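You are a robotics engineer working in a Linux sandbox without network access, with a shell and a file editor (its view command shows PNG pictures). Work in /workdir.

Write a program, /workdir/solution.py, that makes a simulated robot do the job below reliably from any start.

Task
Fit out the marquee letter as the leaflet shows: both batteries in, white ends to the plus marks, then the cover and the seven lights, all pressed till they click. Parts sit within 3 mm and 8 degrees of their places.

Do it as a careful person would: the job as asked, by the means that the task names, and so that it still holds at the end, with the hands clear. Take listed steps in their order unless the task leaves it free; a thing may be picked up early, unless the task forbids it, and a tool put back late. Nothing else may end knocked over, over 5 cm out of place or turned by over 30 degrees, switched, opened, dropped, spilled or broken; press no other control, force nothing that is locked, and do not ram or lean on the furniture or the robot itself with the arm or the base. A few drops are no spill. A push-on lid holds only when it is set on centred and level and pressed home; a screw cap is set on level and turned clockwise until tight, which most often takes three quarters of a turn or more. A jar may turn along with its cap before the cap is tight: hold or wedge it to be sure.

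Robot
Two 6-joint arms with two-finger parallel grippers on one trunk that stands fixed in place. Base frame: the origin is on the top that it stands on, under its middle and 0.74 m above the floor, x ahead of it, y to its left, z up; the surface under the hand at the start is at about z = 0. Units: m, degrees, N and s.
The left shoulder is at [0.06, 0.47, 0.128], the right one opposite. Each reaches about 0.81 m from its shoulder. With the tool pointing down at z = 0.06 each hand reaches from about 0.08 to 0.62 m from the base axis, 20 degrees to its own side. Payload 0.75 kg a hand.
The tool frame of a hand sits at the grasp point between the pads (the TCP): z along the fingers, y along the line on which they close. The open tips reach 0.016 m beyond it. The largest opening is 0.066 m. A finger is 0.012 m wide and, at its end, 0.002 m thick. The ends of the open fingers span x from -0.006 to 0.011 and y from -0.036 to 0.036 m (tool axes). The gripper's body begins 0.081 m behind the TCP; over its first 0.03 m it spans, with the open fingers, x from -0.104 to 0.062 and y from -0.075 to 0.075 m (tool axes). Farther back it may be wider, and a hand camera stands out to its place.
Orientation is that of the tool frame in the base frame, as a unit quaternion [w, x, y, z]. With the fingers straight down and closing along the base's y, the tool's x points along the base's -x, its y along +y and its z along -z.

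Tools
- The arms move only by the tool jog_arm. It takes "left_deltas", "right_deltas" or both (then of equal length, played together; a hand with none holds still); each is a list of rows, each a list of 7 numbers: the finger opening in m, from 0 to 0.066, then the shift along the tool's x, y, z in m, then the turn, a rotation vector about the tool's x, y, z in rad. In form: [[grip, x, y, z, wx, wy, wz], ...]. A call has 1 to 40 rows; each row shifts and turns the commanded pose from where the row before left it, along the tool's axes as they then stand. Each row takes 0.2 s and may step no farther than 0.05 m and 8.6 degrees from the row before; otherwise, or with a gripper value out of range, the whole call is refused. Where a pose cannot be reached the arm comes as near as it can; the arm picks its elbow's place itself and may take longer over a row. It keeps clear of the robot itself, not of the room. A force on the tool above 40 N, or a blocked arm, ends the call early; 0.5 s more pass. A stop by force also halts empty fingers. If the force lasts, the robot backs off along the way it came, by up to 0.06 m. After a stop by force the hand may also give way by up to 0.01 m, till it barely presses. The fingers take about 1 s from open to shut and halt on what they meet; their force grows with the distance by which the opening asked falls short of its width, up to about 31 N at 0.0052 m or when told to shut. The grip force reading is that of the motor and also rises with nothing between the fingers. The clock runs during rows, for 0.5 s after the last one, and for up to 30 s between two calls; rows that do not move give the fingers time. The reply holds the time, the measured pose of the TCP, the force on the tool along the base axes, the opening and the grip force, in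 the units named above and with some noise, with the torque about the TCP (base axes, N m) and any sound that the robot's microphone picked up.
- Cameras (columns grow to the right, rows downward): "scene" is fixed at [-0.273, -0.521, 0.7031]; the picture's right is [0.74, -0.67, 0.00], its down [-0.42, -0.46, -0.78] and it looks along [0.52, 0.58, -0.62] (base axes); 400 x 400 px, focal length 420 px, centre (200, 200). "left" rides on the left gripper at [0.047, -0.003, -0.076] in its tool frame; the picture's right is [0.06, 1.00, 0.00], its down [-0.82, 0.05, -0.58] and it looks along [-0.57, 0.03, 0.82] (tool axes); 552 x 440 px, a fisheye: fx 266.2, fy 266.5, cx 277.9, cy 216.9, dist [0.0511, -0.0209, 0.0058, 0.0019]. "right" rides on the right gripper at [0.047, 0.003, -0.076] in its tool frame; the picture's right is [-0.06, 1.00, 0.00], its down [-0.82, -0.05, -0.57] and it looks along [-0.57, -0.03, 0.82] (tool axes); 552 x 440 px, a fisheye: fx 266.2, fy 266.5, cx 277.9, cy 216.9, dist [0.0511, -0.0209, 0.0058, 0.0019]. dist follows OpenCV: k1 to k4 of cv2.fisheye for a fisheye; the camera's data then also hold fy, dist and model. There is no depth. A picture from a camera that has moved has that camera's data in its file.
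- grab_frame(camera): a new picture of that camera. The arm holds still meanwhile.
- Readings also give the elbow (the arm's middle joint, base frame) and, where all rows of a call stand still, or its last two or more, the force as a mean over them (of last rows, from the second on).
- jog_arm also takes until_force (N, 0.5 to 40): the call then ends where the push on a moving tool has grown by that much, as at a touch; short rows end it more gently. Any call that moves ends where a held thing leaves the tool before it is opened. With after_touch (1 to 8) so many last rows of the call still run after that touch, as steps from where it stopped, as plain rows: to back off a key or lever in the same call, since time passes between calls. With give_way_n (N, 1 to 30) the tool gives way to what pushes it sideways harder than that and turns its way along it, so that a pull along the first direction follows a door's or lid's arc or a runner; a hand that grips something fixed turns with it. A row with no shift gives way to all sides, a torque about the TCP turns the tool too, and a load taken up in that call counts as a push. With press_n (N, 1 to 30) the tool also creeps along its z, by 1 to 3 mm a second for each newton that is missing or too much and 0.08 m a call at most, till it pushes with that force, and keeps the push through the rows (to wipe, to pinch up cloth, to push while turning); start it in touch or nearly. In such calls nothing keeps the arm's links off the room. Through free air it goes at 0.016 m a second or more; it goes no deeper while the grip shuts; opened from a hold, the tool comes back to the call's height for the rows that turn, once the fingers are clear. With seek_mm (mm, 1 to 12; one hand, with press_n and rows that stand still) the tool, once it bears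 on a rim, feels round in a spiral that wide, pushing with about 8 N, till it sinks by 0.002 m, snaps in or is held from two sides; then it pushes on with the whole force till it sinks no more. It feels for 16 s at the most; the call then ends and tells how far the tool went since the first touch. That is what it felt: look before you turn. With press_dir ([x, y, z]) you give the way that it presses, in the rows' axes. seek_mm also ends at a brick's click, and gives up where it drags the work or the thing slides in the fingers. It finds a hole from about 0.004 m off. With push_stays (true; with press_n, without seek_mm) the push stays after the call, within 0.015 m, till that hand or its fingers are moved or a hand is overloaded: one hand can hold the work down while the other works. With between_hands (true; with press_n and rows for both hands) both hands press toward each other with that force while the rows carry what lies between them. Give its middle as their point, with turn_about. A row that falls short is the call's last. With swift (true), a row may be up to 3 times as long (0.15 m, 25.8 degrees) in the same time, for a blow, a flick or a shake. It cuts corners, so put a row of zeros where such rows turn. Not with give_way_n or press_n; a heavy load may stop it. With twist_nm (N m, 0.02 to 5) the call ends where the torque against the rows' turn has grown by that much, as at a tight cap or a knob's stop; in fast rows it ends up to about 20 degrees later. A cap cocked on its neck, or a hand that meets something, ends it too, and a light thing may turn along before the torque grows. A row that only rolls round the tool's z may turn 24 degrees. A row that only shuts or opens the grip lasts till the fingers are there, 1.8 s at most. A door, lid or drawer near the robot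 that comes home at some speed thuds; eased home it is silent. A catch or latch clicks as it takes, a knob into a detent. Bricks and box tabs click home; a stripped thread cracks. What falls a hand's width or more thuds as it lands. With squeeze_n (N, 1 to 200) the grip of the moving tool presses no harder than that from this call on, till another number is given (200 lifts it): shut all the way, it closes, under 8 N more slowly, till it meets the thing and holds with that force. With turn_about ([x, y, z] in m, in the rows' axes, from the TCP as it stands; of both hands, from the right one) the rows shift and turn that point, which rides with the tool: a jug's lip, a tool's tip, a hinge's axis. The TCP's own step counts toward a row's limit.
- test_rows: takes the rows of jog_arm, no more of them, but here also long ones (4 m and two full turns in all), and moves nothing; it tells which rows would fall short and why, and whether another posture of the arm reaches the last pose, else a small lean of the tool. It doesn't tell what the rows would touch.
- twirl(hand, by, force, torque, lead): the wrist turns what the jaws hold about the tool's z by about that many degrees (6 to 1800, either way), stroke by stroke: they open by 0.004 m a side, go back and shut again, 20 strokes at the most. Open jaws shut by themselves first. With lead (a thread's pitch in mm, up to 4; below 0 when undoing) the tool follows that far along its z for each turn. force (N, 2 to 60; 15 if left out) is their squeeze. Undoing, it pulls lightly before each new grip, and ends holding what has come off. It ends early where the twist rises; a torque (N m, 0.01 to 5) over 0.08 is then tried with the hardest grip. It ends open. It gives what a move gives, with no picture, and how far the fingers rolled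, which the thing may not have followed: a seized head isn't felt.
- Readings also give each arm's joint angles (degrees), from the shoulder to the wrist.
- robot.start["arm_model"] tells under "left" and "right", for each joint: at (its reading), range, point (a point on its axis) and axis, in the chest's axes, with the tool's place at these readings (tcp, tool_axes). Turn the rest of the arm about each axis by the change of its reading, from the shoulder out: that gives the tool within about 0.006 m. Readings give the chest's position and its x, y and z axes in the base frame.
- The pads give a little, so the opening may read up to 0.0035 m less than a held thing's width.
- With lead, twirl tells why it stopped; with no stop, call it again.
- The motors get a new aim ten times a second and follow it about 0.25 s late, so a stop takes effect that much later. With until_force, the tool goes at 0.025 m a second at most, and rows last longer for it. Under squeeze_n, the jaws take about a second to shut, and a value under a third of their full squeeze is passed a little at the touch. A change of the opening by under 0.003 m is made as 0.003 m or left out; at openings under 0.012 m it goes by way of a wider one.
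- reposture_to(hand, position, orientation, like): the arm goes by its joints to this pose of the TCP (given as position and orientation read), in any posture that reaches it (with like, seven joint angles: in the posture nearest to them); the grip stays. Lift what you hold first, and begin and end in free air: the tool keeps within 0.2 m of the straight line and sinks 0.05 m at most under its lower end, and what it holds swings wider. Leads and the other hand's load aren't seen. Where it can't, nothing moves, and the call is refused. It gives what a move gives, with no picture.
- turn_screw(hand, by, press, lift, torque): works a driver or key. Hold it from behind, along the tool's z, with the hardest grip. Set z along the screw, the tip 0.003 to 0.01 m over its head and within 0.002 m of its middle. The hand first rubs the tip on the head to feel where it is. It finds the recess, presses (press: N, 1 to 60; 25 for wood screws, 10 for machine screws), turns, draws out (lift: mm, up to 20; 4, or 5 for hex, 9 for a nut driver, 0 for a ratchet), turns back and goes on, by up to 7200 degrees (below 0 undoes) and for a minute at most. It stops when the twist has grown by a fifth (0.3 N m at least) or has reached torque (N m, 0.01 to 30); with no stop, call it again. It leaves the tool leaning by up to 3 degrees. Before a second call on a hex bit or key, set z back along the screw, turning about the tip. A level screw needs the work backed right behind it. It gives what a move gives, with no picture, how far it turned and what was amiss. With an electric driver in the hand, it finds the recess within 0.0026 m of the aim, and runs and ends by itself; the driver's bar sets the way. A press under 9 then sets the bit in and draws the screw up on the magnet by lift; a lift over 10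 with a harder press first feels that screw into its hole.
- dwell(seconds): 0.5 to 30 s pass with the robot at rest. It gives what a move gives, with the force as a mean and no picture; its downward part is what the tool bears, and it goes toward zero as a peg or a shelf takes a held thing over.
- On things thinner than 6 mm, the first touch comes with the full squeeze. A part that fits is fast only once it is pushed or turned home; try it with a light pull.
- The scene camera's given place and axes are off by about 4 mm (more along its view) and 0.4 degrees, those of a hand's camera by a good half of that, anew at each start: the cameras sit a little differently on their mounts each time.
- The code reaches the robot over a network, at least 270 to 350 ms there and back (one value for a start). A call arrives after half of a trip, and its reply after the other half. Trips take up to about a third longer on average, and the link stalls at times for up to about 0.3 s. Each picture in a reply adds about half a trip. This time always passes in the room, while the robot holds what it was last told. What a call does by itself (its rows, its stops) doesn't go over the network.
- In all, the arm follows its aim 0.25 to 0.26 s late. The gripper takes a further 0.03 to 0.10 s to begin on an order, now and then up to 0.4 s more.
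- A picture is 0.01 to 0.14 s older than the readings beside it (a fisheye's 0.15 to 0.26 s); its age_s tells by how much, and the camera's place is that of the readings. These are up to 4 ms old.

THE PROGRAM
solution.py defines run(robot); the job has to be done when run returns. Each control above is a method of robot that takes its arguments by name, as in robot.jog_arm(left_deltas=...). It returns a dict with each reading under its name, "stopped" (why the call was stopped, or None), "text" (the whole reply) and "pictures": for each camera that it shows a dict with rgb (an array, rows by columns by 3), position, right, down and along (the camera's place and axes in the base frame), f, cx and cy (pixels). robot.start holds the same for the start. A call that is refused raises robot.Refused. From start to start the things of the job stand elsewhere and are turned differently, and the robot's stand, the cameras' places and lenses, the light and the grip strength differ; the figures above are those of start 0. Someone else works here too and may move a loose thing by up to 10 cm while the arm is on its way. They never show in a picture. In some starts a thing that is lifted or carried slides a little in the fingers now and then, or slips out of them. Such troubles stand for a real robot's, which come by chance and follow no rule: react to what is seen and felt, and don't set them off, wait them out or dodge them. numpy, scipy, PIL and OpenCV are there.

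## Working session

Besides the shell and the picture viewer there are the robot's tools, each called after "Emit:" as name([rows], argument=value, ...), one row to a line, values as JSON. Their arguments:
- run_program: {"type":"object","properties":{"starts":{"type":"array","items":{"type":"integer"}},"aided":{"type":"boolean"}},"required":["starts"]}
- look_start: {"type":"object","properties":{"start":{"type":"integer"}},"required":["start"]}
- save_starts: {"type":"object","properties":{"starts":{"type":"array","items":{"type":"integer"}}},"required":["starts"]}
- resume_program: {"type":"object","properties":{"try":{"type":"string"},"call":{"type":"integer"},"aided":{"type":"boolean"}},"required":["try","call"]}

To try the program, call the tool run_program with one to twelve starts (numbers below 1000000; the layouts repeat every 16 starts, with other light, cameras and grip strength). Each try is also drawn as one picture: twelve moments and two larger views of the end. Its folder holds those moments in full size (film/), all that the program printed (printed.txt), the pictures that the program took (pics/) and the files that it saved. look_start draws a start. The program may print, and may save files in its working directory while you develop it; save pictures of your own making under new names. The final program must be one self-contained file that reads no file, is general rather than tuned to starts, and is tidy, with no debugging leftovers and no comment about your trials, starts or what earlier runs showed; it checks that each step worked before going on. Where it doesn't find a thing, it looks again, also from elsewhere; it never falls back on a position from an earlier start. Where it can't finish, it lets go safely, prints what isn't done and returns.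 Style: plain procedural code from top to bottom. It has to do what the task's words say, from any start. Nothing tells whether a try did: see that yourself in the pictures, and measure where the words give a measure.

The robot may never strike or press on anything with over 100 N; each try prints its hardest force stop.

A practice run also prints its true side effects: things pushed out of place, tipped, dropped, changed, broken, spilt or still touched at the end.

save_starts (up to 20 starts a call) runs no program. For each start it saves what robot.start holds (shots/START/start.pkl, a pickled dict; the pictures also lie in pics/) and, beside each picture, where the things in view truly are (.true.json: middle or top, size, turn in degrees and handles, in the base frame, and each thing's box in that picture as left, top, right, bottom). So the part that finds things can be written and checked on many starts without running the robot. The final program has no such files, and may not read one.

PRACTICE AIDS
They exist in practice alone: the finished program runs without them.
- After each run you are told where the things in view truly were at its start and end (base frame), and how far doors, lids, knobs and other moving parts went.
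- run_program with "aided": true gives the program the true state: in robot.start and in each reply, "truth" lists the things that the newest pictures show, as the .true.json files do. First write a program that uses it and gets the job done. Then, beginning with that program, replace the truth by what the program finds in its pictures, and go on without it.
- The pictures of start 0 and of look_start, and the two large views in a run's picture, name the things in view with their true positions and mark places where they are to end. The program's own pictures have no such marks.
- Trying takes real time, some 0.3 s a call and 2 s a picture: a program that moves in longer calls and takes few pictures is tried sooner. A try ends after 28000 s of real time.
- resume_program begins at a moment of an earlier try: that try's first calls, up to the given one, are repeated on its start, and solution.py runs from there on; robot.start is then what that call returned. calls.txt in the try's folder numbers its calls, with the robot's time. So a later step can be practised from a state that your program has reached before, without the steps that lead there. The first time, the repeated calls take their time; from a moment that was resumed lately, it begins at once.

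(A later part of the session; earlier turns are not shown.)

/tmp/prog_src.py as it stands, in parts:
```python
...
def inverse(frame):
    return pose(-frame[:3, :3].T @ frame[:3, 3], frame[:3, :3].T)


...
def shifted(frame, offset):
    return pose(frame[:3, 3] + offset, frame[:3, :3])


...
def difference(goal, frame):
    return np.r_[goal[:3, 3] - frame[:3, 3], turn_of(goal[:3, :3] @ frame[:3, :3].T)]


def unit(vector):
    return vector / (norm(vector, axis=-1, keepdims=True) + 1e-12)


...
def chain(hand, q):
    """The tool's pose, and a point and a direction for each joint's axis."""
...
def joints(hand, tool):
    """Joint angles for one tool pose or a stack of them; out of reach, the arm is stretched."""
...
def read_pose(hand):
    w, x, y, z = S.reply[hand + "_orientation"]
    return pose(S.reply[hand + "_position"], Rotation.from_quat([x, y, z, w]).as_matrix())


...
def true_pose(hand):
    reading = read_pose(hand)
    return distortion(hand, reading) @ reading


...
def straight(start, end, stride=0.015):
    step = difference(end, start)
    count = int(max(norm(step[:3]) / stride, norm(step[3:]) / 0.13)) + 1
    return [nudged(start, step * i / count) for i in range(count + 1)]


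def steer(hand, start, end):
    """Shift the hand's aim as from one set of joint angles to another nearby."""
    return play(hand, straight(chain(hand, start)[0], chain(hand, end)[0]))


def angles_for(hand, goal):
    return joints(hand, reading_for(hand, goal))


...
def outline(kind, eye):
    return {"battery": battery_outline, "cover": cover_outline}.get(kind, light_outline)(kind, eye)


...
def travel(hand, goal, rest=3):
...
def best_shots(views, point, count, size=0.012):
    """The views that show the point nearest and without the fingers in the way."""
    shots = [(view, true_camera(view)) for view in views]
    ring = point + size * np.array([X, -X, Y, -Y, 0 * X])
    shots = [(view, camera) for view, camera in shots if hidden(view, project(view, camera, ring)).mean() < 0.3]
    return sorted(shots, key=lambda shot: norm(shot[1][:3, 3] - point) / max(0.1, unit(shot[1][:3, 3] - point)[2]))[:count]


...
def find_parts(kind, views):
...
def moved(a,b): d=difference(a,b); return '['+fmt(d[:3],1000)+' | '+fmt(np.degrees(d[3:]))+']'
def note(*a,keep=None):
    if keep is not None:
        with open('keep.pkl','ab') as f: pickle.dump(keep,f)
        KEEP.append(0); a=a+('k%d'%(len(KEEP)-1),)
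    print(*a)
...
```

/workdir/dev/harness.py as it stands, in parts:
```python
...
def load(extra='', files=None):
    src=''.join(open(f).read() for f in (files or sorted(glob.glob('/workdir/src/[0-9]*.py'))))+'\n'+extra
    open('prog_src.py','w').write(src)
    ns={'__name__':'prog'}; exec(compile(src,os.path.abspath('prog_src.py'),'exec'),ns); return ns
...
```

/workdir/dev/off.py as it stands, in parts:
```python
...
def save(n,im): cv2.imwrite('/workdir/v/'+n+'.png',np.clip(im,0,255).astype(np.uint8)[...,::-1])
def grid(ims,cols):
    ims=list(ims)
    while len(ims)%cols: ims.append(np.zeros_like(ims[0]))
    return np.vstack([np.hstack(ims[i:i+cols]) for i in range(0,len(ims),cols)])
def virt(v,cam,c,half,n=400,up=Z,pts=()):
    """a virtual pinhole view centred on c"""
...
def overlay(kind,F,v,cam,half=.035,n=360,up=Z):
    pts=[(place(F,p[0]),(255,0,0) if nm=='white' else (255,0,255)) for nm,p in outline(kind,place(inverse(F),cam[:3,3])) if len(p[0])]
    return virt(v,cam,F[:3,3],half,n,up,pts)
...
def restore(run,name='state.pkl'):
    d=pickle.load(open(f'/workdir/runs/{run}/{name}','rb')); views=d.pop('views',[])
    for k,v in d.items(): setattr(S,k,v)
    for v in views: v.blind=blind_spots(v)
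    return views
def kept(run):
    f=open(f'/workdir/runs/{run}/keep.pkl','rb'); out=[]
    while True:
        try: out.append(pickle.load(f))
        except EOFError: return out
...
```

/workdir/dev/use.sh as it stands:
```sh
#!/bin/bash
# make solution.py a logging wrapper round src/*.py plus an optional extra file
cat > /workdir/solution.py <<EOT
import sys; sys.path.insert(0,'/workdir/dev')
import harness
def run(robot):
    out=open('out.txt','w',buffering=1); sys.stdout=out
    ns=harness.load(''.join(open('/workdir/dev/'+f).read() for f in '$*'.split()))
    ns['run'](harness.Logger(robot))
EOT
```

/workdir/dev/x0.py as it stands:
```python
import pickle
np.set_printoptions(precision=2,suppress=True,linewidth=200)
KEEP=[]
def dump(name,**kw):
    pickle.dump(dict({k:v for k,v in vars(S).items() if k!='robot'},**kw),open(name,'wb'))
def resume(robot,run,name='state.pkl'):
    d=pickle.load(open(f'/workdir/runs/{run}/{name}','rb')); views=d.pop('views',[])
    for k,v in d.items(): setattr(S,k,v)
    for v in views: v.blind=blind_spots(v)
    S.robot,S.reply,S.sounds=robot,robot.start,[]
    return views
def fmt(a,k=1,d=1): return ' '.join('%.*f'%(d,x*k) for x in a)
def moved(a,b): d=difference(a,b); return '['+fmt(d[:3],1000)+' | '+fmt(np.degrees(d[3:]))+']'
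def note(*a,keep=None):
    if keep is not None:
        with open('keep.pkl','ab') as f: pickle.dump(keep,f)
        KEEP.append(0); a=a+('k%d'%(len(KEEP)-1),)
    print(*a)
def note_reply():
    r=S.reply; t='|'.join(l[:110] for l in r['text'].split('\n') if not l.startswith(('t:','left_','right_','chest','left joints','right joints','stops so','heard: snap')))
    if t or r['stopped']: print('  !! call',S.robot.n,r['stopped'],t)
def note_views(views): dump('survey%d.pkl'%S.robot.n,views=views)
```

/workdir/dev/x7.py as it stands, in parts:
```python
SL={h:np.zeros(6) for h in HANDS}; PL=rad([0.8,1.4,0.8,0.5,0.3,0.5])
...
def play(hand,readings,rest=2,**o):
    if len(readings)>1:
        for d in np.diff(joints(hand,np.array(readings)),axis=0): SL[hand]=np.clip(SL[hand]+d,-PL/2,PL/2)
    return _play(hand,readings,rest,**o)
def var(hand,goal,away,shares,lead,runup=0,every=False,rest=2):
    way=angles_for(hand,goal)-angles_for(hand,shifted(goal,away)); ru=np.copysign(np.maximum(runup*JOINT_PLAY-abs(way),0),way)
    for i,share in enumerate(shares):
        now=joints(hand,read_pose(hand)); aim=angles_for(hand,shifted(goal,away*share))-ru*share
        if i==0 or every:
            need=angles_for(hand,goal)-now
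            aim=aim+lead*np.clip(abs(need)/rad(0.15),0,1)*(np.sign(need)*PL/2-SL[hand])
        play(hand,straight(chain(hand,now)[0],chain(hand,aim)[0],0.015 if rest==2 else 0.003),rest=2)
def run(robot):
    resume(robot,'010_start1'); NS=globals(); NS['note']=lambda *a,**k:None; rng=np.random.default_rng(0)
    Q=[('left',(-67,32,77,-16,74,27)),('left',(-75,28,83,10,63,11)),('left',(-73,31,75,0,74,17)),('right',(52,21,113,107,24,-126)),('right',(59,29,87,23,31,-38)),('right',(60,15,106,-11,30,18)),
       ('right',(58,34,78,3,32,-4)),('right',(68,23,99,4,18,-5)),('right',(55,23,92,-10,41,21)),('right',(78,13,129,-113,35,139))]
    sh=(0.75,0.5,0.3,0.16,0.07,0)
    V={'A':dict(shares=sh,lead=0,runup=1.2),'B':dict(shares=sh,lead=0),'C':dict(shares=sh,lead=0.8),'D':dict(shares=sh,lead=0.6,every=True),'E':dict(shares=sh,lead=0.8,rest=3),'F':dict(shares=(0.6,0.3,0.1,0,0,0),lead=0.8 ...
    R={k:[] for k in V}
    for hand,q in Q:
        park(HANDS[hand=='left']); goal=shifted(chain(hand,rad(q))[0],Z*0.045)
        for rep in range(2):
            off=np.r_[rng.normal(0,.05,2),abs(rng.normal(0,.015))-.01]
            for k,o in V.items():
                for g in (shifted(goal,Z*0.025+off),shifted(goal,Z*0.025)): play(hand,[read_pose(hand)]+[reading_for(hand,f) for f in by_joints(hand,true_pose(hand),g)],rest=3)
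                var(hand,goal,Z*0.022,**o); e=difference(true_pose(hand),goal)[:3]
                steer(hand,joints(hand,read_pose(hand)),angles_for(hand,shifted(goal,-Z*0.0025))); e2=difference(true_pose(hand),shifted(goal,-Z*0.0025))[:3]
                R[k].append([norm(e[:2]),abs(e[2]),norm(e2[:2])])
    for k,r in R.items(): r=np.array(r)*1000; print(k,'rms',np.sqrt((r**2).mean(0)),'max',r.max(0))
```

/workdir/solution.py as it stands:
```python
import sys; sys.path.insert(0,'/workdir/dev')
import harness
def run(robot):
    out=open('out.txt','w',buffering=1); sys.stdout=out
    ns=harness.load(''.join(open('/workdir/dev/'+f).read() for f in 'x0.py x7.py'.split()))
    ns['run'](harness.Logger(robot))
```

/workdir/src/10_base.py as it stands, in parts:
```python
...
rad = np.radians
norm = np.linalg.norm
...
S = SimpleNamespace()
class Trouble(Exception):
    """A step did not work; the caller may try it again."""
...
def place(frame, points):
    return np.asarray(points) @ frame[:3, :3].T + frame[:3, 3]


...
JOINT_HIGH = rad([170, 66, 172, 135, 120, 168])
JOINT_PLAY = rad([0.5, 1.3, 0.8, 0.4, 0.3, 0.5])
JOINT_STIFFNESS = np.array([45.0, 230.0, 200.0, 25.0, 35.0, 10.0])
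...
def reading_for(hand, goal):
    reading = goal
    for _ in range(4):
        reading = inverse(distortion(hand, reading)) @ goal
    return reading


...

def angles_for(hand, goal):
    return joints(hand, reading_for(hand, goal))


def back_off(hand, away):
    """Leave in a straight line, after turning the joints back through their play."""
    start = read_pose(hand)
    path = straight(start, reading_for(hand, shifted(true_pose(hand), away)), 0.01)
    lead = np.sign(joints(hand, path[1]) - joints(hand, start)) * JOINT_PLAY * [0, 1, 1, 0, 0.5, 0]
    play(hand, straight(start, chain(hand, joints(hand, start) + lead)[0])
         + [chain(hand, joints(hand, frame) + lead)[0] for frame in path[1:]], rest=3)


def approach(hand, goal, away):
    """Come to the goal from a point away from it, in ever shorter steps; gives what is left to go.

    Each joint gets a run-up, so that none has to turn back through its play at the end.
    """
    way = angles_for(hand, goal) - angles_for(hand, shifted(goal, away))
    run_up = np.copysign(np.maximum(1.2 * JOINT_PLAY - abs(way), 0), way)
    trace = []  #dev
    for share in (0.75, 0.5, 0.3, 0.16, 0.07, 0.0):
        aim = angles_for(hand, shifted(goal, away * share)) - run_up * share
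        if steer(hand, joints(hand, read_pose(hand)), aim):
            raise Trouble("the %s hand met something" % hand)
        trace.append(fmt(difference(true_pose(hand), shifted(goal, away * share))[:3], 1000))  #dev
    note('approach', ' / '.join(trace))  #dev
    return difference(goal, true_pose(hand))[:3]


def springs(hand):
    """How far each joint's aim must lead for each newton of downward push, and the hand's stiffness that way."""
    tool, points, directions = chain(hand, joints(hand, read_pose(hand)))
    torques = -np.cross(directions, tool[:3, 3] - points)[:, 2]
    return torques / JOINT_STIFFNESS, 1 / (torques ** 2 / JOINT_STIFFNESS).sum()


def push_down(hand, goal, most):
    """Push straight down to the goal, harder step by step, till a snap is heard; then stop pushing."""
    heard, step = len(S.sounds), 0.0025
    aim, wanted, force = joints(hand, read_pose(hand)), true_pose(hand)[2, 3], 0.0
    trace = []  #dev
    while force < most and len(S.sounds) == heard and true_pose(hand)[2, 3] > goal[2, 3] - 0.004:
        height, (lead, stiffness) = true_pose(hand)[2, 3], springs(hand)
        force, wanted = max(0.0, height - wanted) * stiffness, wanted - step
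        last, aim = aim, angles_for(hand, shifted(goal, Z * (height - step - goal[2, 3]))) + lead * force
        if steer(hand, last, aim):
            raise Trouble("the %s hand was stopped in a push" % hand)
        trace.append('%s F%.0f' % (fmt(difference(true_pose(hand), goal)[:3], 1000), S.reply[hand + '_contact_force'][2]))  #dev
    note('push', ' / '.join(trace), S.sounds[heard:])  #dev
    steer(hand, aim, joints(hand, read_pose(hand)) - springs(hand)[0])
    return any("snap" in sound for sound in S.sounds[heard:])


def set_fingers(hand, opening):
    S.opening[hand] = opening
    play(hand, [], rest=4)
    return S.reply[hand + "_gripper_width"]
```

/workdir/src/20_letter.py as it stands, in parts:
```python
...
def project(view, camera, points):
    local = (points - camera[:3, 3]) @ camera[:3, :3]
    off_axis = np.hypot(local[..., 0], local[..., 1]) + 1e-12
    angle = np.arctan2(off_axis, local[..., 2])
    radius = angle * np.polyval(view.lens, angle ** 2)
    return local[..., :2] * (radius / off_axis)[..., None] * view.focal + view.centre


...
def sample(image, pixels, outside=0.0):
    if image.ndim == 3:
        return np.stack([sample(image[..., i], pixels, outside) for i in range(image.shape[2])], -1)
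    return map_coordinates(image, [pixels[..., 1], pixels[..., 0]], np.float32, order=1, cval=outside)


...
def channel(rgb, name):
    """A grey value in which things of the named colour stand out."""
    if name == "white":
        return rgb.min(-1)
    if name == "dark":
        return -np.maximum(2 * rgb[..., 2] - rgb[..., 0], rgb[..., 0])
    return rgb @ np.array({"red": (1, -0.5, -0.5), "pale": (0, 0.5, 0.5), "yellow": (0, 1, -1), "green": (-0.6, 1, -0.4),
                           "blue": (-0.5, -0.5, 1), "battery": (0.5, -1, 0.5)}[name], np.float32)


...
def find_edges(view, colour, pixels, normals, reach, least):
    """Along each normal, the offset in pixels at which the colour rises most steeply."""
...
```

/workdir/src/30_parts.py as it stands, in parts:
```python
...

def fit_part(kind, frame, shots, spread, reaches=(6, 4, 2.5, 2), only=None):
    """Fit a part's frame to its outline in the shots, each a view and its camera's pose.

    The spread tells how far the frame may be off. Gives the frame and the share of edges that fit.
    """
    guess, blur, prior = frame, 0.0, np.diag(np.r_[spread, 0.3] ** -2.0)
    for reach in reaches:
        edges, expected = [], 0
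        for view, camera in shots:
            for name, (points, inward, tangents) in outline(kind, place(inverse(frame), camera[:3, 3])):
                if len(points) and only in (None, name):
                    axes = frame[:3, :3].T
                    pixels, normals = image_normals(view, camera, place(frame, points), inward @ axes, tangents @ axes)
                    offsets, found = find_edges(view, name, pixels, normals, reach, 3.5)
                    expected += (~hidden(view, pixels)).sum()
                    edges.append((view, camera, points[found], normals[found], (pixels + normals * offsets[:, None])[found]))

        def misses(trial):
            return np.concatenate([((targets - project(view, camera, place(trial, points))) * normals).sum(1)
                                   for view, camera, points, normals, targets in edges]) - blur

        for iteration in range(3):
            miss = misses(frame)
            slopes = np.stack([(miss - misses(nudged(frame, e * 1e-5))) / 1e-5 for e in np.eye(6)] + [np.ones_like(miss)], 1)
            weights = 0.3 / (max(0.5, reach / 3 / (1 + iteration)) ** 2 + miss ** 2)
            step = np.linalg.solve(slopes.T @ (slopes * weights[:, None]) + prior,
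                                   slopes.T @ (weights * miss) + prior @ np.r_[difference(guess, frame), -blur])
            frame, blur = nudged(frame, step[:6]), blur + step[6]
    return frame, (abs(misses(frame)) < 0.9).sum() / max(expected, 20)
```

View /workdir/v/a.png

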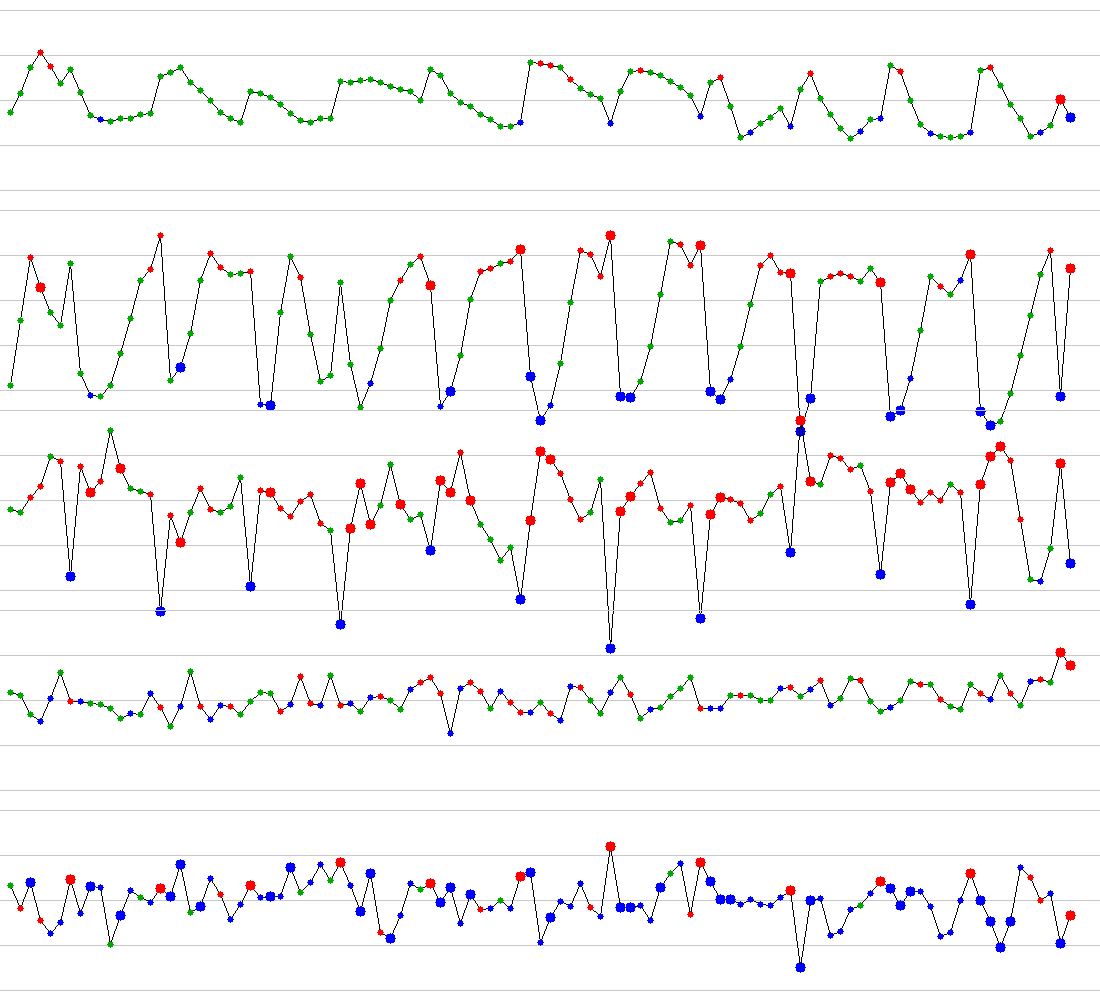

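```bash
cd /workdir; cat > /tmp/t.py <<'EOF'
import pickle,numpy as np
np.set_printoptions(precision=2,suppress=True,linewidth=200)
D=pickle.load(open('/tmp/D.pkl','rb'))
for h in D:
    d=D[h]; dc=np.diff(d[:,:6],axis=0); dq=np.diff(d[:,6:12],axis=0)
    ok=np.flatnonzero((abs(dc).max(1)<2.5)[2:]&(abs(dc).max(1)<2.5)[1:-1]&(abs(dc).max(1)<2.5)[:-2])+2
    for j in (2,3,4,5):
        sel=ok
        A=np.c_[dc[sel][:,1:6],dc[sel-1][:,1:6],dq[sel][:,1],np.ones(len(sel))]
        c=np.linalg.lstsq(A,dq[sel,j],rcond=None)[0]; print(h,j,len(sel),c[:5],c[5:10],c[10:],'res',(dq[sel,j]-A@c).std().round(2),'plain',(dq[sel,j]-dc[sel,j]).std().round(2))
d=D['left']; 
for i in range(8,30): print(d[i,:6]-d[i-1,:6],d[i,6:12]-d[i-1,6:12],d[i,12:18],round(d[i,18]-d[i-1,18],1))
EOF
python3 /tmp/t.py
```

```text
left 2 178 [ 0.22  1.12 -0.11  0.36 -0.2 ] [0.04 0.09 0.07 0.   0.03] [-0.49  0.09] res 0.2 plain 0.24
left 3 178 [ 0.04 -0.07  0.83 -0.16 -0.09] [-0.08 -0.04  0.37 -0.04 -0.03] [ 0.04 -0.04] res 0.13 plain 0.17
left 4 178 [-0.17 -0.2   0.17  0.88  0.1 ] [-0.13  0.07 -0.11  0.12 -0.01] [0.53 0.06] res 0.22 plain 0.25
left 5 178 [-0.   -0.09  0.05 -0.04  0.6 ] [ 0.04  0.02  0.   -0.03  0.27] [-0.03 -0.01] res 0.15 plain 0.17
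right 2 375 [0.08 0.87 0.02 0.11 0.03] [ 0.03  0.15  0.03 -0.07  0.02] [-0.21  0.02] res 0.17 plain 0.2
right 3 375 [ 0.06  0.22  0.97  0.2  -0.03] [0.1  0.07 0.32 0.07 0.15] [-0.16 -0.02] res 0.4 plain 0.42
right 4 375 [-0.16 -0.19  0.03  0.88  0.05] [-0.04  0.06 -0.04  0.17 -0.09] [0.33 0.02] res 0.25 plain 0.27
right 5 375 [ 0.04 -0.29  0.25 -0.22  1.12] [-0.1  -0.09 -0.02 -0.07  0.16] [0.05 0.01] res 0.39 plain 0.42
[-0.17 -0.17  0.64  0.26 -0.55  0.17] [ 0.01 -0.01  0.7  -0.03 -0.67  0.18] [ 0.9  -4.    2.1   0.06  0.07  0.03] 1.3
[ 0.18  0.71 -6.77  0.49  5.85 -1.24] [ 0.03  0.02 -5.5   0.81  5.37 -0.95] [-3.3   6.6  -2.3  -0.1   0.   -0.02] 1.7
[-0.22 -1.2   1.83 -0.37 -0.78 -0.29] [ 0.03  0.01  0.61 -0.36 -0.4  -0.06] [ 2.1  -3.3   0.6  -0.03 -0.04 -0.07] 1.6
[-0.26 -0.93  2.37 -0.04 -1.77  0.15] [ 0.   -0.68  2.65 -0.02 -2.08 -0.01] [ 4.   -7.5   0.5   0.09 -0.01 -0.03] 1.4
[-0.25 -0.07  0.48 -0.05 -0.6   0.41] [-0.2  -0.06  0.36 -0.03 -0.59 -0.01] [ 4.   -8.1   0.3   0.04  0.02  0.  ] 1.4
[-0.05  0.16  0.68 -0.05 -0.72  0.62] [-0.03  0.04  0.11 -0.   -0.08  0.57] [ 1.5  -4.9   1.    0.07 -0.02  0.06] 1.3
[-0.02  0.26  0.94 -0.07 -1.13  0.19] [-0.06 -0.09  1.36  0.05 -1.45  0.33] [ 2.5  -5.    1.1   0.06 -0.02  0.05] 1.5
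[ 0.04  0.42 -0.15 -0.12 -0.   -0.06] [ 0.04  0.03  0.07 -0.18 -0.28  0.12] [ 1.5  -3.8   1.6   0.09 -0.02  0.02] 1.4
[-0.    0.46 -0.04  0.05  0.03 -0.11] [-0.04  0.04 -0.    0.06  0.1  -0.06] [ 0.9  -1.8   1.5   0.08 -0.03 -0.06] 1.3
[ 0.04  0.53  0.26 -0.03 -0.47  0.06] [ 0.04  0.41  0.29 -0.27 -0.4   0.13] [-0.3   0.1   1.4  -0.01 -0.07  0.  ] 1.4
[ 0.39  1.02 -6.79  0.43  5.68 -1.31] [-0.03  0.63 -5.49  0.59  5.52 -1.09] [-3.1   8.5  -1.7  -0.04 -0.01 -0.07] 1.6
[ 0.03 -1.55  1.9  -0.21 -1.14 -0.21] [-0.02  0.06  0.83  0.   -1.04 -0.37] [ 3.2  -8.7   0.8   0.03  0.01 -0.07] 1.6
[ 0.15 -1.33  2.21 -0.44 -1.47  0.95] [ 0.1  -1.47  2.51 -0.67 -1.83  0.77] [ 3.1  -8.5   1.1   0.1  -0.04 -0.01] 1.4
[-0.05  0.33  0.43  0.4  -0.54  0.01] [ 0.11 -0.04  0.09  0.01 -0.01  0.2 ] [ 0.    0.3   0.4  -0.07  0.01  0.06] 1.5
[-0.15  0.56  0.89  0.36 -1.24  0.01] [-0.06 -0.03  0.62  0.75 -1.3  -0.21] [ 0.4  -2.4   1.2   0.03  0.05 -0.02] 1.3
[-0.09  0.71  0.66 -0.4  -0.43  0.35] [ 0.02  0.41  0.89 -0.26 -0.75  0.13] [ 0.3  -0.6   2.4   0.07 -0.07  0.01] 1.4
[-0.1   0.37  0.03 -0.16 -0.01  0.31] [ 0.04  0.53  0.07 -0.32  0.18  0.23] [-0.6   3.1   0.5  -0.04 -0.1   0.04] 1.4
[-0.13 -0.09  0.16  0.14 -0.44  0.15] [-0.07 -0.02  0.08  0.15 -0.16 -0.15] [-1.1   3.1   1.    0.05  0.05  0.06] 1.4
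[-0.07  0.04  0.37 -0.03 -0.67  0.41] [-0.02  0.03  0.05  0.07 -0.84  0.65] [ 1.3  -2.1   2.    0.05 -0.02  0.06] 1.4
[ 0.33  0.9  -6.43  0.12  5.91 -1.48] [-0.02  0.87 -5.21 -0.03  5.69 -0.53] [-3.5   7.8  -2.1  -0.06 -0.08 -0.03] 1.7
[-0.05 -1.89  1.95  0.08 -1.08 -0.93] [-0.03 -0.4   0.88 -0.02 -0.94 -0.84] [ 3.9  -8.2   1.2   0.04 -0.03 -0.06] 1.6
[-0.04 -1.2   2.21  0.02 -1.51  0.58] [ 0.01 -1.19  2.24  0.03 -1.52 -0.02] [ 3.6  -6.9   0.6   0.    0.03  0.01] 1.4
```

```bash
cd /workdir; cat > dev/x5.py <<'EOF'
def run(robot):
    resume(robot,'010_start1'); hand='left'; globals()['note']=lambda *a,**k:None
    top=chain(hand,rad([-67,25,75,-16,74,27]))[0]
    def seq(tag,d,n):
        travel(hand,top); q=joints(hand,read_pose(hand)); P=[read_pose(hand)]; F=[]
        for i in range(n):
            steer(hand,q+rad(d)*i,q+rad(d)*(i+1)); P.append(read_pose(hand)); F.append(S.reply['left_mean force'])
        dq=np.degrees(np.diff(joints(hand,np.array(P)),axis=0)); print(tag); print(dq[:,[0,1,2,3,4]].T); print(np.array(F).T[1].round(1))
    seq('wrist',[0,0,0,0,0.12,0],16)
    seq('wrist',[0,0,0,0,-0.4,0],12)
    seq('shoulder',[0,0.3,0,0,0,0],14)
    seq('waist',[0.15,0,0,0,0,0],14)
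EOF
dev/use.sh x0.py x5.py
```

```text
(no output)
```

Emit:
resume_program(try="010_start1", call=61)

```text
start 1: the program ran to its end; ended at 240 s after 60 calls; force stops 0; side effects: none; picture: runs/017_start1/film.png
truly, at the start (base frame, m): purple battery middle [0.288, 0.248, 0.018], turned 97.0 degrees; purple battery middle [0.287, 0.13, 0.018], turned -113.0 degrees; battery cover middle [0.358, 0.214, 0.021], turned 39.0 degrees; yellow globe light middle [0.315, -0.26, 0.02], turned 83.0 degrees; yellow globe light middle [0.319, -0.169, 0.02], turned -136.0 degrees; yellow globe light middle [0.235, -0.218, 0.032], turned -90.0 degrees; yellow globe light middle [0.132, -0.29, 0.009], turned 171.0 degrees; green globe light middle [0.367, -0.273, 0.02], turned 116.0 degrees; green globe light middle [0.182, -0.174, 0.02], turned 71.0 degrees; blue globe light middle [0.38, -0.124, 0.02], turned 46.0 degrees; red marquee letter middle [0.292, 0.0, 0.034], turned -90.0 degrees; marquee work board middle [0.293, 0.0, 0.012], turned -90.0 degrees; marquee leaflet middle [0.575, -0.084, 0.133], turned -93.0 degrees
truly, at the end (base frame, m): purple battery middle [0.288, 0.248, 0.018], turned 97.0 degrees; battery cover middle [0.358, 0.214, 0.021], turned 39.0 degrees; yellow globe light middle [0.315, -0.26, 0.02], turned 83.0 degrees; yellow globe light middle [0.319, -0.169, 0.02], turned -136.0 degrees; yellow globe light middle [0.235, -0.218, 0.032], turned -90.0 degrees; yellow globe light middle [0.132, -0.29, 0.009], turned 171.0 degrees; green globe light middle [0.367, -0.273, 0.02], turned 116.0 degrees; green globe light middle [0.182, -0.174, 0.02], turned 71.0 degrees; blue globe light middle [0.38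, -0.124, 0.02], turned 46.0 degrees; red marquee letter middle [0.292, 0.0, 0.034], turned -90.0 degrees; marquee work board middle [0.293, 0.0, 0.012], turned -90.0 degrees; marquee leaflet middle [0.575, -0.084, 0.133], turned -93.0 degrees
```

```bash
cd /workdir; cat runs/017*/out.txt
```

```text
wrist
[[ 0.03 -0.03 -0.01  0.   -0.02 -0.01  0.   -0.05  0.02 -0.01 -0.01 -0.   -0.04  0.04 -0.   -0.04]
 [ 0.08 -0.04  0.01  0.04  0.08  0.03  0.04  0.1  -0.09  0.13  0.03  0.02 -0.09  0.08 -0.05  0.04]
 [-0.17  0.05 -0.08 -0.09 -0.12 -0.07 -0.09 -0.05  0.14 -0.27 -0.07 -0.03  0.14 -0.12  0.07 -0.04]
 [-0.3   0.04  0.04  0.   -0.    0.    0.    0.14 -0.08  0.11  0.    0.    0.03 -0.11 -0.    0.11]
 [ 0.23 -0.12  0.31  0.04  0.4   0.04  0.04  0.24 -0.19  0.53  0.04  0.01  0.22  0.   -0.03  0.03]]
[ 5.9  5.5  7.2  7.   7.4  6.7  6.3  5.5  4.2  4.9  4.6  2.1  4.8  0.8  2.8 -2. ]
wrist
[[ 0.04 -0.03  0.07  0.01  0.05 -0.02  0.    0.03  0.01  0.    0.04  0.01]
 [-0.06  0.05  0.04 -0.03 -0.05  0.02 -0.05  0.09 -0.01  0.   -0.05  0.02]
 [ 0.06 -0.14 -0.08 -0.01 -0.15 -0.08  0.02 -0.16 -0.05 -0.04  0.1  -0.07]
 [-0.08  0.17 -0.31  0.14 -0.07  0.1   0.05 -0.11  0.09 -0.05 -0.04  0.  ]
 [-0.13 -0.35 -0.18 -0.67 -0.3  -0.18 -0.43 -0.33 -0.52 -0.49 -0.66  0.05]]
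[3.  2.  3.5 2.4 4.  4.7 5.3 5.4 2.5 1.2 2.1 5.6]
shoulder
[[-0.04  0.02  0.09 -0.06  0.02  0.02  0.01 -0.   -0.03  0.07  0.01  0.03 -0.02 -0.  ]
 [-0.06 -0.02  0.18 -0.04  0.28  0.47  0.14  0.34  0.57  0.2   0.16  0.57  0.16  0.42]
 [ 0.    0.08 -0.06  0.1  -0.08  0.03 -0.05  0.11 -0.05  0.12 -0.04 -0.16 -0.01 -0.04]
 [ 0.1  -0.01 -0.18  0.12 -0.1   0.03  0.07 -0.22  0.33 -0.13 -0.02  0.01 -0.01  0.  ]
 [-0.17 -0.05  0.34 -0.39  0.02  0.37 -0.3   0.09  0.22  0.02 -0.13  0.21 -0.15  0.24]]
[-4.2  0.4  3.4  0.1 -0.3  2.9 -0.4  0.6  4.4  4.   3.1  4.3  3.   4.3]
waist
[[ 0.   -0.02  0.14  0.31  0.22  0.16  0.18  0.1   0.14  0.09  0.26 -0.06  0.23  0.19]
 [-0.11 -0.11 -0.01 -0.3  -0.    0.05 -0.07 -0.01 -0.05 -0.02 -0.05 -0.03 -0.06 -0.  ]
 [-0.07  0.11 -0.    0.1  -0.07 -0.06  0.1  -0.04  0.06 -0.06  0.08 -0.02  0.1   0.  ]
 [ 0.17  0.08 -0.12 -0.21 -0.02 -0.12 -0.    0.04 -0.02  0.08 -0.09  0.36 -0.1  -0.2 ]
 [ 0.09 -0.21  0.01 -0.57  0.11  0.35  0.01 -0.05  0.01 -0.13 -0.13  0.13 -0.16  0.21]]
[-2.9 -4.7 -3.5 -6.1 -7.2 -3.5 -2.4 -4.4 -3.  -4.4 -6.  -2.2 -3.7 -3.5]
```

```bash
cd /workdir; python3 - <<'EOF'
s=open('dev/x7.py').read()
a=s.index('def var('); b=s.index('def run(')
s=s[:a]+'''def slide(hand,goal,gain=1.0):
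    now=read_pose(hand); play(hand,straight(now,shifted(now,gain*difference(goal,true_pose(hand))[:3])))
def var(hand,goal,away,shares,lead,full,runup=0,extra=0):
    way=angles_for(hand,goal)-angles_for(hand,shifted(goal,away)); ru=np.copysign(np.maximum(runup*JOINT_PLAY-abs(way),0),way)
    for i,share in enumerate(shares):
        if i>=full: slide(hand,shifted(goal,away*share)); continue
        now=joints(hand,read_pose(hand)); aim=angles_for(hand,shifted(goal,away*share))-ru*share
        need=angles_for(hand,goal)-now
        aim=aim+lead*np.clip(abs(need)/rad(0.15),0,1)*(np.sign(need)*PL/2-SL[hand])
        play(hand,straight(chain(hand,now)[0],chain(hand,aim)[0]))
    for i in range(extra):
        if norm(difference(goal,true_pose(hand))[:2])<0.0006: return i
        slide(hand,goal)
    return extra
'''+s[b:]
a=s.index("    V={"); b=s.index("    R={")
s=s[:a]+"    V={'G':dict(shares=sh,lead=0.7,full=2),'H':dict(shares=sh,lead=0,full=1),'I':dict(shares=sh,lead=0.7,full=2,extra=5),'J':dict(shares=sh,lead=0,full=1,extra=5),'K':dict(shares=(.7,.5,.35,.22,.11,0),lead=0.6,full=3,extra=5)}\n"+s[b:]
s=s.replace("var(hand,goal,Z*0.022,**o); e=","n=var(hand,goal,Z*0.022,**o); e=")
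s=s.replace("steer(hand,joints(hand,read_pose(hand)),angles_for(hand,shifted(goal,-Z*0.0025))); e2=difference(true_pose(hand),shifted(goal,-Z*0.0025))[:3]","slide(hand,shifted(goal,-Z*0.0025)); e2=difference(true_pose(hand),shifted(goal,-Z*0.0025))[:3]")
s=s.replace("norm(e2[:2])])","norm(e2[:2]),n/1000,np.degrees(norm(difference(true_pose(hand),goal)[3:]))/1000])")
open('dev/x7.py','w').write(s)
EOF
dev/use.sh x0.py x7.py
```

```text
(no output)
```

Emit:
resume_program(try="010_start1", call=61)

```text
start 1: the program ran to its end; ended at 1741 s after 1036 calls; force stops 0; side effects: none; picture: runs/018_start1/film.png
truly, at the start (base frame, m): purple battery middle [0.288, 0.248, 0.018], turned 97.0 degrees; purple battery middle [0.287, 0.13, 0.018], turned -113.0 degrees; battery cover middle [0.358, 0.214, 0.021], turned 39.0 degrees; yellow globe light middle [0.315, -0.26, 0.02], turned 83.0 degrees; yellow globe light middle [0.319, -0.169, 0.02], turned -136.0 degrees; yellow globe light middle [0.235, -0.218, 0.032], turned -90.0 degrees; yellow globe light middle [0.132, -0.29, 0.009], turned 171.0 degrees; green globe light middle [0.367, -0.273, 0.02], turned 116.0 degrees; green globe light middle [0.182, -0.174, 0.02], turned 71.0 degrees; blue globe light middle [0.38, -0.124, 0.02], turned 46.0 degrees; red marquee letter middle [0.292, 0.0, 0.034], turned -90.0 degrees; marquee work board middle [0.293, 0.0, 0.012], turned -90.0 degrees; marquee leaflet middle [0.575, -0.084, 0.133], turned -93.0 degrees
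truly, at the end (base frame, m): purple battery middle [0.288, 0.248, 0.018], turned 97.0 degrees; purple battery middle [0.287, 0.13, 0.018], turned -113.0 degrees; battery cover middle [0.358, 0.214, 0.021], turned 39.0 degrees; yellow globe light middle [0.315, -0.26, 0.02], turned 83.0 degrees; yellow globe light middle [0.319, -0.169, 0.02], turned -136.0 degrees; yellow globe light middle [0.235, -0.218, 0.032], turned -90.0 degrees; yellow globe light middle [0.132, -0.29, 0.009], turned 171.0 degrees; green globe light middle [0.367, -0.273, 0.02], turned 116.0 degrees; green globe light middle [0.182, -0.174, 0.02], turned 71.0 degrees; blue globe light middle [0.38, -0.124, 0.02], turned 46.0 degrees; red marquee letter middle [0.292, 0.0, 0.034], turned -90.0 degrees; marquee work board middle [0.293, 0.0, 0.012], turned -90.0 degrees; marquee leaflet middle [0.575, -0.084, 0.133], turned -93.0 degrees
```

```bash
cd /workdir; cat runs/018*/out.txt | tail -12; tail -3 runs/018*/printed.txt
```

```text
G rms [1.07 0.86 0.91 0.   0.65] max [2.09 2.16 1.61 0.   1.  ]
H rms [1.07 0.94 0.95 0.   1.12] max [2.01 2.69 1.83 0.   1.66]
I rms [0.61 1.29 1.34 2.97 0.66] max [1.37 3.24 3.65 5.   1.35]
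J rms [0.64 0.82 0.85 3.39 1.02] max [1.53 1.48 2.12 5.   1.82]
K rms [0.83 1.21 1.   2.9  0.52] max [2.42 2.83 2.   5.   0.94]
```

```bash
cd /workdir; python3 - <<'EOF'
p='src/10_base.py'; s=open(p).read()
old=s[s.index('def approach(hand'):s.index('def springs')]
s=s.replace(old,'''def approach(hand, goal, away, tip=np.zeros(3)):
    """Bring a point of the tool to where the goal has it, in ever shorter steps; gives what is left to go.

    Only the first step turns the hand, as plain shifts are followed more exactly.
    """
    def left(share):
        return place(goal, tip) + away * share - place(true_pose(hand), tip)

    stopped = play(hand, straight(read_pose(hand), reading_for(hand, shifted(goal, away * 0.75))))
    trace = []  #dev
    for step, share in enumerate((0.5, 0.3, 0.16, 0.07, 0, 0, 0, 0, 0, 0)):
        if stopped:
            raise Trouble("the %s hand met something" % hand)
        if step > 4 and norm(left(0) * [1, 1, 0.5]) < 0.0009:
            break
        stopped = play(hand, straight(read_pose(hand), shifted(read_pose(hand), left(share))))
    note('approach', step, fmt(-left(0), 1000), 'a%.1f' % np.degrees(norm(difference(goal, true_pose(hand))[3:])))  #dev
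    return left(0)


''')
old=s[s.index('def push_down'):s.index('def set_fingers')]
s=s.replace(old,'''def push_down(hand, depth):
    """Push straight down by about this depth, harder step by step, till it snaps or jams; then stop pushing."""
    heard, step, start = len(S.sounds), 0.0025, read_pose(hand)
    aim, wanted, force, gone = joints(hand, start), 0.0, 0.0, 0.0
    trace = []  #dev
    while len(S.sounds) == heard and force < (22 if gone > 0.3 * depth else 9) and gone < depth + 0.005:
        lead, stiffness = springs(hand)
        force, wanted = max(0.0, wanted - gone) * stiffness, wanted + step
        last, aim = aim, joints(hand, shifted(start, -Z * (gone + step))) + lead * force
        if steer(hand, last, aim):
            raise Trouble("the %s hand was stopped in a push" % hand)
        gone = start[2, 3] - read_pose(hand)[2, 3]
        trace.append('%.1f:%.0f' % ((depth - gone) * 1000, S.reply[hand + '_contact_force'][2]))  #dev
    note('push', ' '.join(trace), 'side', fmt((read_pose(hand) - start)[:2, 3], 1000), S.sounds[heard:])  #dev
    steer(hand, aim, joints(hand, shifted(start, -Z * gone)) - springs(hand)[0])
    return any("snap" in sound for sound in S.sounds[heard:])


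''')
old=s[s.index('def angles_for'):s.index('def back_off')]
s=s.replace(old,'')
s=s.replace('JOINT_PLAY = rad([0.5, 1.3, 0.8, 0.4, 0.3, 0.5])','JOINT_PLAY = rad([0, 1.3, 0.8, 0, 0.15, 0])').replace(' * JOINT_PLAY * [0, 1, 1, 0, 0.5, 0]',' * JOINT_PLAY')
open(p,'w').write(s)

p='src/20_letter.py'; s=open(p).read()
s=s.replace('''    """A grey value in which things of the named colour stand out."""
''','''    """A grey value in which things of the named colour, or of a given tone, stand out."""
    if not isinstance(name, str):
        unlike = rgb - name
        grey = unlike.mean(-1, keepdims=True)
        return -np.sqrt(16 + grey[..., 0] ** 2 + 3 * ((unlike - grey) ** 2).sum(-1))
''')
open(p,'w').write(s)

p='src/30_parts.py'; s=open(p).read()
s=s.replace('''def fit_part(kind, frame, shots, spread, reaches=(6, 4, 2.5, 2), only=None):''','''def white_tone(kind, frame, view, camera):
    """The colour that a part's white end has in this picture; in the shade it is grey or brown."""
    stations = np.linspace(0.013, 0.022, 7) if kind == "battery" else np.linspace(0.013, 0.024, 7)
    return np.median(sample(view.rgb, project(view, camera, place(frame, stations[:, None] * Z))), 0)


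def fit_part(kind, frame, shots, spread, reaches=(6, 4, 2.5, 2), only=None, shaded=False):''')
s=s.replace('''                    offsets, found = find_edges(view, name, pixels, normals, reach, 3.5)''','''                    colour = white_tone(kind, frame, view, camera) if shaded and name == "white" else name
                    offsets, found = find_edges(view, colour, pixels, normals, reach, 3.5)''')
open(p,'w').write(s)
EOF
cat > dev/t_hand.py <<'EOF'
import sys; sys.path.insert(0,'/workdir/dev')
from off import *
restore('015_start1'); K=kept('015_start1')
for a,bs in ((1,[2]),(5,[6]),(13,[14,15,16]),(19,[20,21,22]),(25,[26]),(32,[33,34]),(37,[38]),(41,[42]),(45,[46,47]),(50,[51]),(54,[55,57])):
    F0=K[a][3]
    for b in [a]+bs:
        v,cam,kind,_=K[b]; out=[]
        for reaches in ((6,4,2.5,2),(10,6,4,2.5,2)):
            f,q=fit_part(kind,F0,[(v,cam)],np.r_[.002,.001,.002,.04,.1,.04],reaches,shaded=True)
            out.append('%.2f %s tip %s'%(q,moved(f,F0),fmt(place(f,Z*.0275)-place(F0,Z*.0275),1000)))
        print(b,kind[:3],'   '.join(out))
EOF
python3 dev/t_hand.py
```

```text
1 bat 1.00 [0.0 0.0 -0.1 | -0.0 1.0 -0.1] tip 0.0 0.1 0.4   1.00 [0.0 0.0 -0.1 | -0.0 1.0 -0.1] tip 0.0 0.1 0.4
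2 bat 0.91 [0.4 -0.3 0.5 | -0.0 1.8 -0.4] tip 0.5 -0.1 1.4   0.91 [0.5 -0.3 0.5 | -0.0 1.8 -0.4] tip 0.5 -0.1 1.4
5 bat 1.00 [0.0 -0.0 0.0 | 0.0 0.4 0.1] tip 0.0 -0.1 0.2   1.00 [0.0 -0.0 0.0 | 0.0 0.4 0.1] tip 0.0 -0.1 0.2
6 bat 0.96 [0.4 0.9 2.1 | -0.0 2.8 -0.0] tip 0.4 0.9 3.5   0.96 [0.4 0.9 2.1 | -0.0 2.8 -0.0] tip 0.4 0.9 3.5
13 blu 0.85 [-0.4 -0.0 0.7 | -0.0 1.2 -0.0] tip -0.0 -0.0 0.3   0.85 [-0.4 -0.0 0.7 | -0.0 1.2 -0.0] tip -0.0 -0.0 0.3
14 blu 0.71 [-0.8 0.4 0.1 | 0.1 5.1 -0.1] tip 1.0 0.4 -1.6   0.71 [-0.8 0.4 0.1 | 0.1 5.1 -0.1] tip 1.0 0.4 -1.6
15 blu 0.93 [0.3 0.4 1.3 | 0.5 3.1 -0.5] tip 1.3 0.0 0.3   0.93 [0.3 0.4 1.3 | 0.5 3.1 -0.5] tip 1.3 0.0 0.3
16 blu 0.93 [0.4 0.2 1.3 | 0.5 3.4 -0.5] tip 1.5 -0.2 0.1   0.93 [0.4 0.2 1.3 | 0.5 3.4 -0.5] tip 1.5 -0.2 0.1
19 blu 0.86 [-0.4 -0.1 0.6 | -0.2 1.4 0.2] tip 0.0 -0.0 0.1   0.86 [-0.4 -0.1 0.6 | -0.2 1.4 0.2] tip 0.0 -0.0 0.1
20 blu 0.83 [-0.4 1.3 -0.6 | -0.2 3.1 0.2] tip 0.5 1.4 -1.8   0.83 [-0.4 1.3 -0.6 | -0.2 3.2 0.2] tip 0.5 1.4 -1.8
21 blu 0.79 [-0.3 1.2 -1.0 | 0.1 1.6 -0.1] tip 0.2 1.1 -1.6   0.79 [-0.3 1.2 -1.0 | 0.1 1.6 -0.1] tip 0.2 1.1 -1.6
22 blu 0.88 [-0.3 1.3 -0.4 | 0.2 1.6 -0.2] tip 0.2 1.2 -0.9   0.88 [-0.3 1.3 -0.4 | 0.2 1.6 -0.2] tip 0.2 1.2 -0.9
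25 blu 0.83 [-0.3 -0.1 0.7 | -0.2 1.0 0.2] tip -0.0 -0.0 0.3   0.83 [-0.3 -0.1 0.7 | -0.2 1.0 0.2] tip -0.0 -0.0 0.3
26 blu 0.85 [-0.3 1.4 -1.2 | 0.3 1.3 -0.4] tip 0.1 1.2 -1.7   0.85 [-0.3 1.4 -1.2 | 0.3 1.3 -0.4] tip 0.1 1.2 -1.7
32 gre 0.77 [-0.2 -0.0 0.3 | -0.1 0.3 0.1] tip -0.1 0.0 0.2   0.77 [-0.2 -0.0 0.3 | -0.1 0.3 0.1] tip -0.1 0.0 0.2
33 gre 0.68 [-0.0 0.6 0.7 | 0.9 3.1 -0.7] tip 1.2 0.0 -0.2   0.68 [-0.0 0.6 0.7 | 0.8 3.1 -0.6] tip 1.2 0.1 -0.2
34 gre 0.71 [-0.6 0.6 0.7 | 0.7 3.5 -0.5] tip 0.8 0.2 -0.3   0.71 [-0.6 0.6 0.7 | 0.7 3.5 -0.5] tip 0.8 0.2 -0.3
37 gre 0.85 [-0.1 -0.1 0.3 | -0.2 0.2 0.1] tip -0.1 0.0 0.2   0.85 [-0.1 -0.1 0.3 | -0.2 0.2 0.1] tip -0.1 0.0 0.2
38 gre 0.83 [0.1 0.5 -0.6 | -0.4 0.9 0.2] tip 0.4 0.8 -0.8   0.83 [0.1 0.5 -0.6 | -0.5 0.9 0.3] tip 0.4 0.8 -0.8
41 yel 0.83 [0.1 0.1 -0.3 | 0.3 0.4 -0.2] tip 0.3 -0.1 -0.4   0.83 [0.1 0.1 -0.3 | 0.3 0.4 -0.2] tip 0.3 -0.1 -0.4
42 yel 0.75 [0.0 0.7 0.3 | -0.4 3.0 0.3] tip 1.2 0.9 -0.6   0.72 [0.0 0.7 0.3 | -0.4 3.0 0.3] tip 1.2 0.9 -0.6
45 yel 0.88 [-0.4 -0.0 0.7 | -0.1 1.0 0.1] tip -0.1 0.0 0.4   0.88 [-0.4 -0.0 0.7 | -0.1 1.0 0.1] tip -0.1 0.0 0.4
46 yel 0.88 [0.4 0.7 0.9 | 0.2 0.4 -0.2] tip 0.5 0.5 0.8   0.88 [0.4 0.7 0.9 | 0.3 0.4 -0.2] tip 0.5 0.5 0.8
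47 yel 0.67 [0.1 0.9 0.4 | -0.4 -0.1 0.4] tip 0.1 1.2 0.5   0.67 [0.1 0.9 0.4 | -0.4 -0.1 0.4] tip 0.1 1.2 0.5
50 yel 0.64 [-0.5 0.2 0.8 | 0.4 1.5 -0.3] tip 0.1 -0.0 0.4   0.64 [-0.5 0.2 0.8 | 0.4 1.5 -0.3] tip 0.1 -0.0 0.4
51 yel 0.83 [-0.6 -0.3 -0.6 | 0.2 1.0 -0.2] tip -0.2 -0.5 -0.9   0.83 [-0.6 -0.3 -0.7 | 0.2 1.0 -0.2] tip -0.2 -0.5 -0.9
54 yel 0.98 [-0.1 -0.0 0.2 | -0.0 0.9 0.1] tip 0.1 0.0 -0.2   0.98 [-0.1 -0.0 0.2 | -0.0 0.9 0.1] tip 0.1 0.0 -0.2
55 yel 0.78 [-0.9 0.4 -0.8 | 0.0 0.5 -0.0] tip -0.8 0.4 -1.0   0.78 [-0.9 0.4 -0.8 | 0.0 0.5 -0.0] tip -0.8 0.4 -1.0
57 yel 0.93 [-0.9 0.4 -0.7 | 0.2 1.9 -0.4] tip -0.4 0.2 -1.5   0.93 [-0.9 0.4 -0.7 | 0.2 1.9 -0.4] tip -0.4 0.2 -1.5
```

```bash
cd /workdir; python3 - <<'EOF'
import sys; sys.path.insert(0,'/workdir/dev')
from off import *
views=restore('011_start18'); S.parts=[p for k in KINDS for p in find_parts(k,views)]
for p in S.parts: print(p.kind,fmt(p.frame[:3,3],1000,0),fmt(place(inverse(S.letter),p.frame[:3,3]),1000,0),fmt(S.letter[:3,:3].T@p.frame[:3,2],1,2))
p=[p for p in S.parts if p.kind=='yellow' and norm(p.frame[:2,3]-[.24,-.16])<.02][0]
ims=[overlay(p.kind,p.frame,v,c,.06,330) for v,c in best_shots(views,p.frame[:3,3],3)]
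save('a',grid(ims,3))
EOF
```

```text
battery 343 84 18 -5 137 18 0.37 0.93 -0.05
battery 195 186 9 -154 237 9 -0.18 -0.98 0.01
cover 419 105 18 70 158 18 0.00 0.01 1.00
blue 378 -209 21 31 -156 21 -0.93 -0.33 -0.18
green 231 -236 22 -115 -184 22 0.52 0.83 -0.20
green 198 -182 11 -148 -130 11 0.81 0.17 0.55
yellow 258 -263 23 -88 -211 23 -0.04 0.98 -0.21
yellow 333 -254 41 -13 -201 41 0.00 0.00 -1.00
yellow 184 -307 12 -161 -255 12 -0.58 0.79 -0.20
yellow 240 -156 23 -106 -104 23 0.94 0.26 -0.22
```

View /workdir/v/a.png

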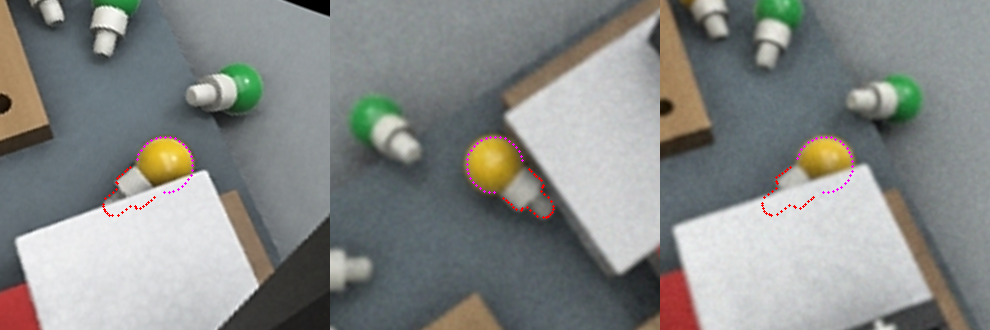

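```bash
cd /workdir; python3 - <<'EOF'
import sys; sys.path.insert(0,'/workdir/dev')
from off import *
restore('015_start1'); K=kept('015_start1'); ims=[]
for i in (13,19,25,54,50,45,21,57):
    v,cam,kind,F=K[i]
    F,q=fit_part(kind,F,[(v,cam)],np.r_[.002,.001,.002,.04,.1,.04],shaded=True)
    pts=[(place(F,p[0]),(255,0,0)) for nm,p in outline(kind,place(inverse(F),cam[:3,3])) if len(p[0])]
    im=virt(v,cam,place(F,Z*.018),.014,280,-cam[:3,1],pts); cv2.putText(im,'%d %.0f'%(i,np.degrees(np.arccos(unit(place(F,Z*.025)-cam[:3,3])@F[:3,2]))),(3,14),0,.5,(255,255,0),1); ims.append(im)
save('a',grid(ims,4))
EOF
```

```text
(no output)
```

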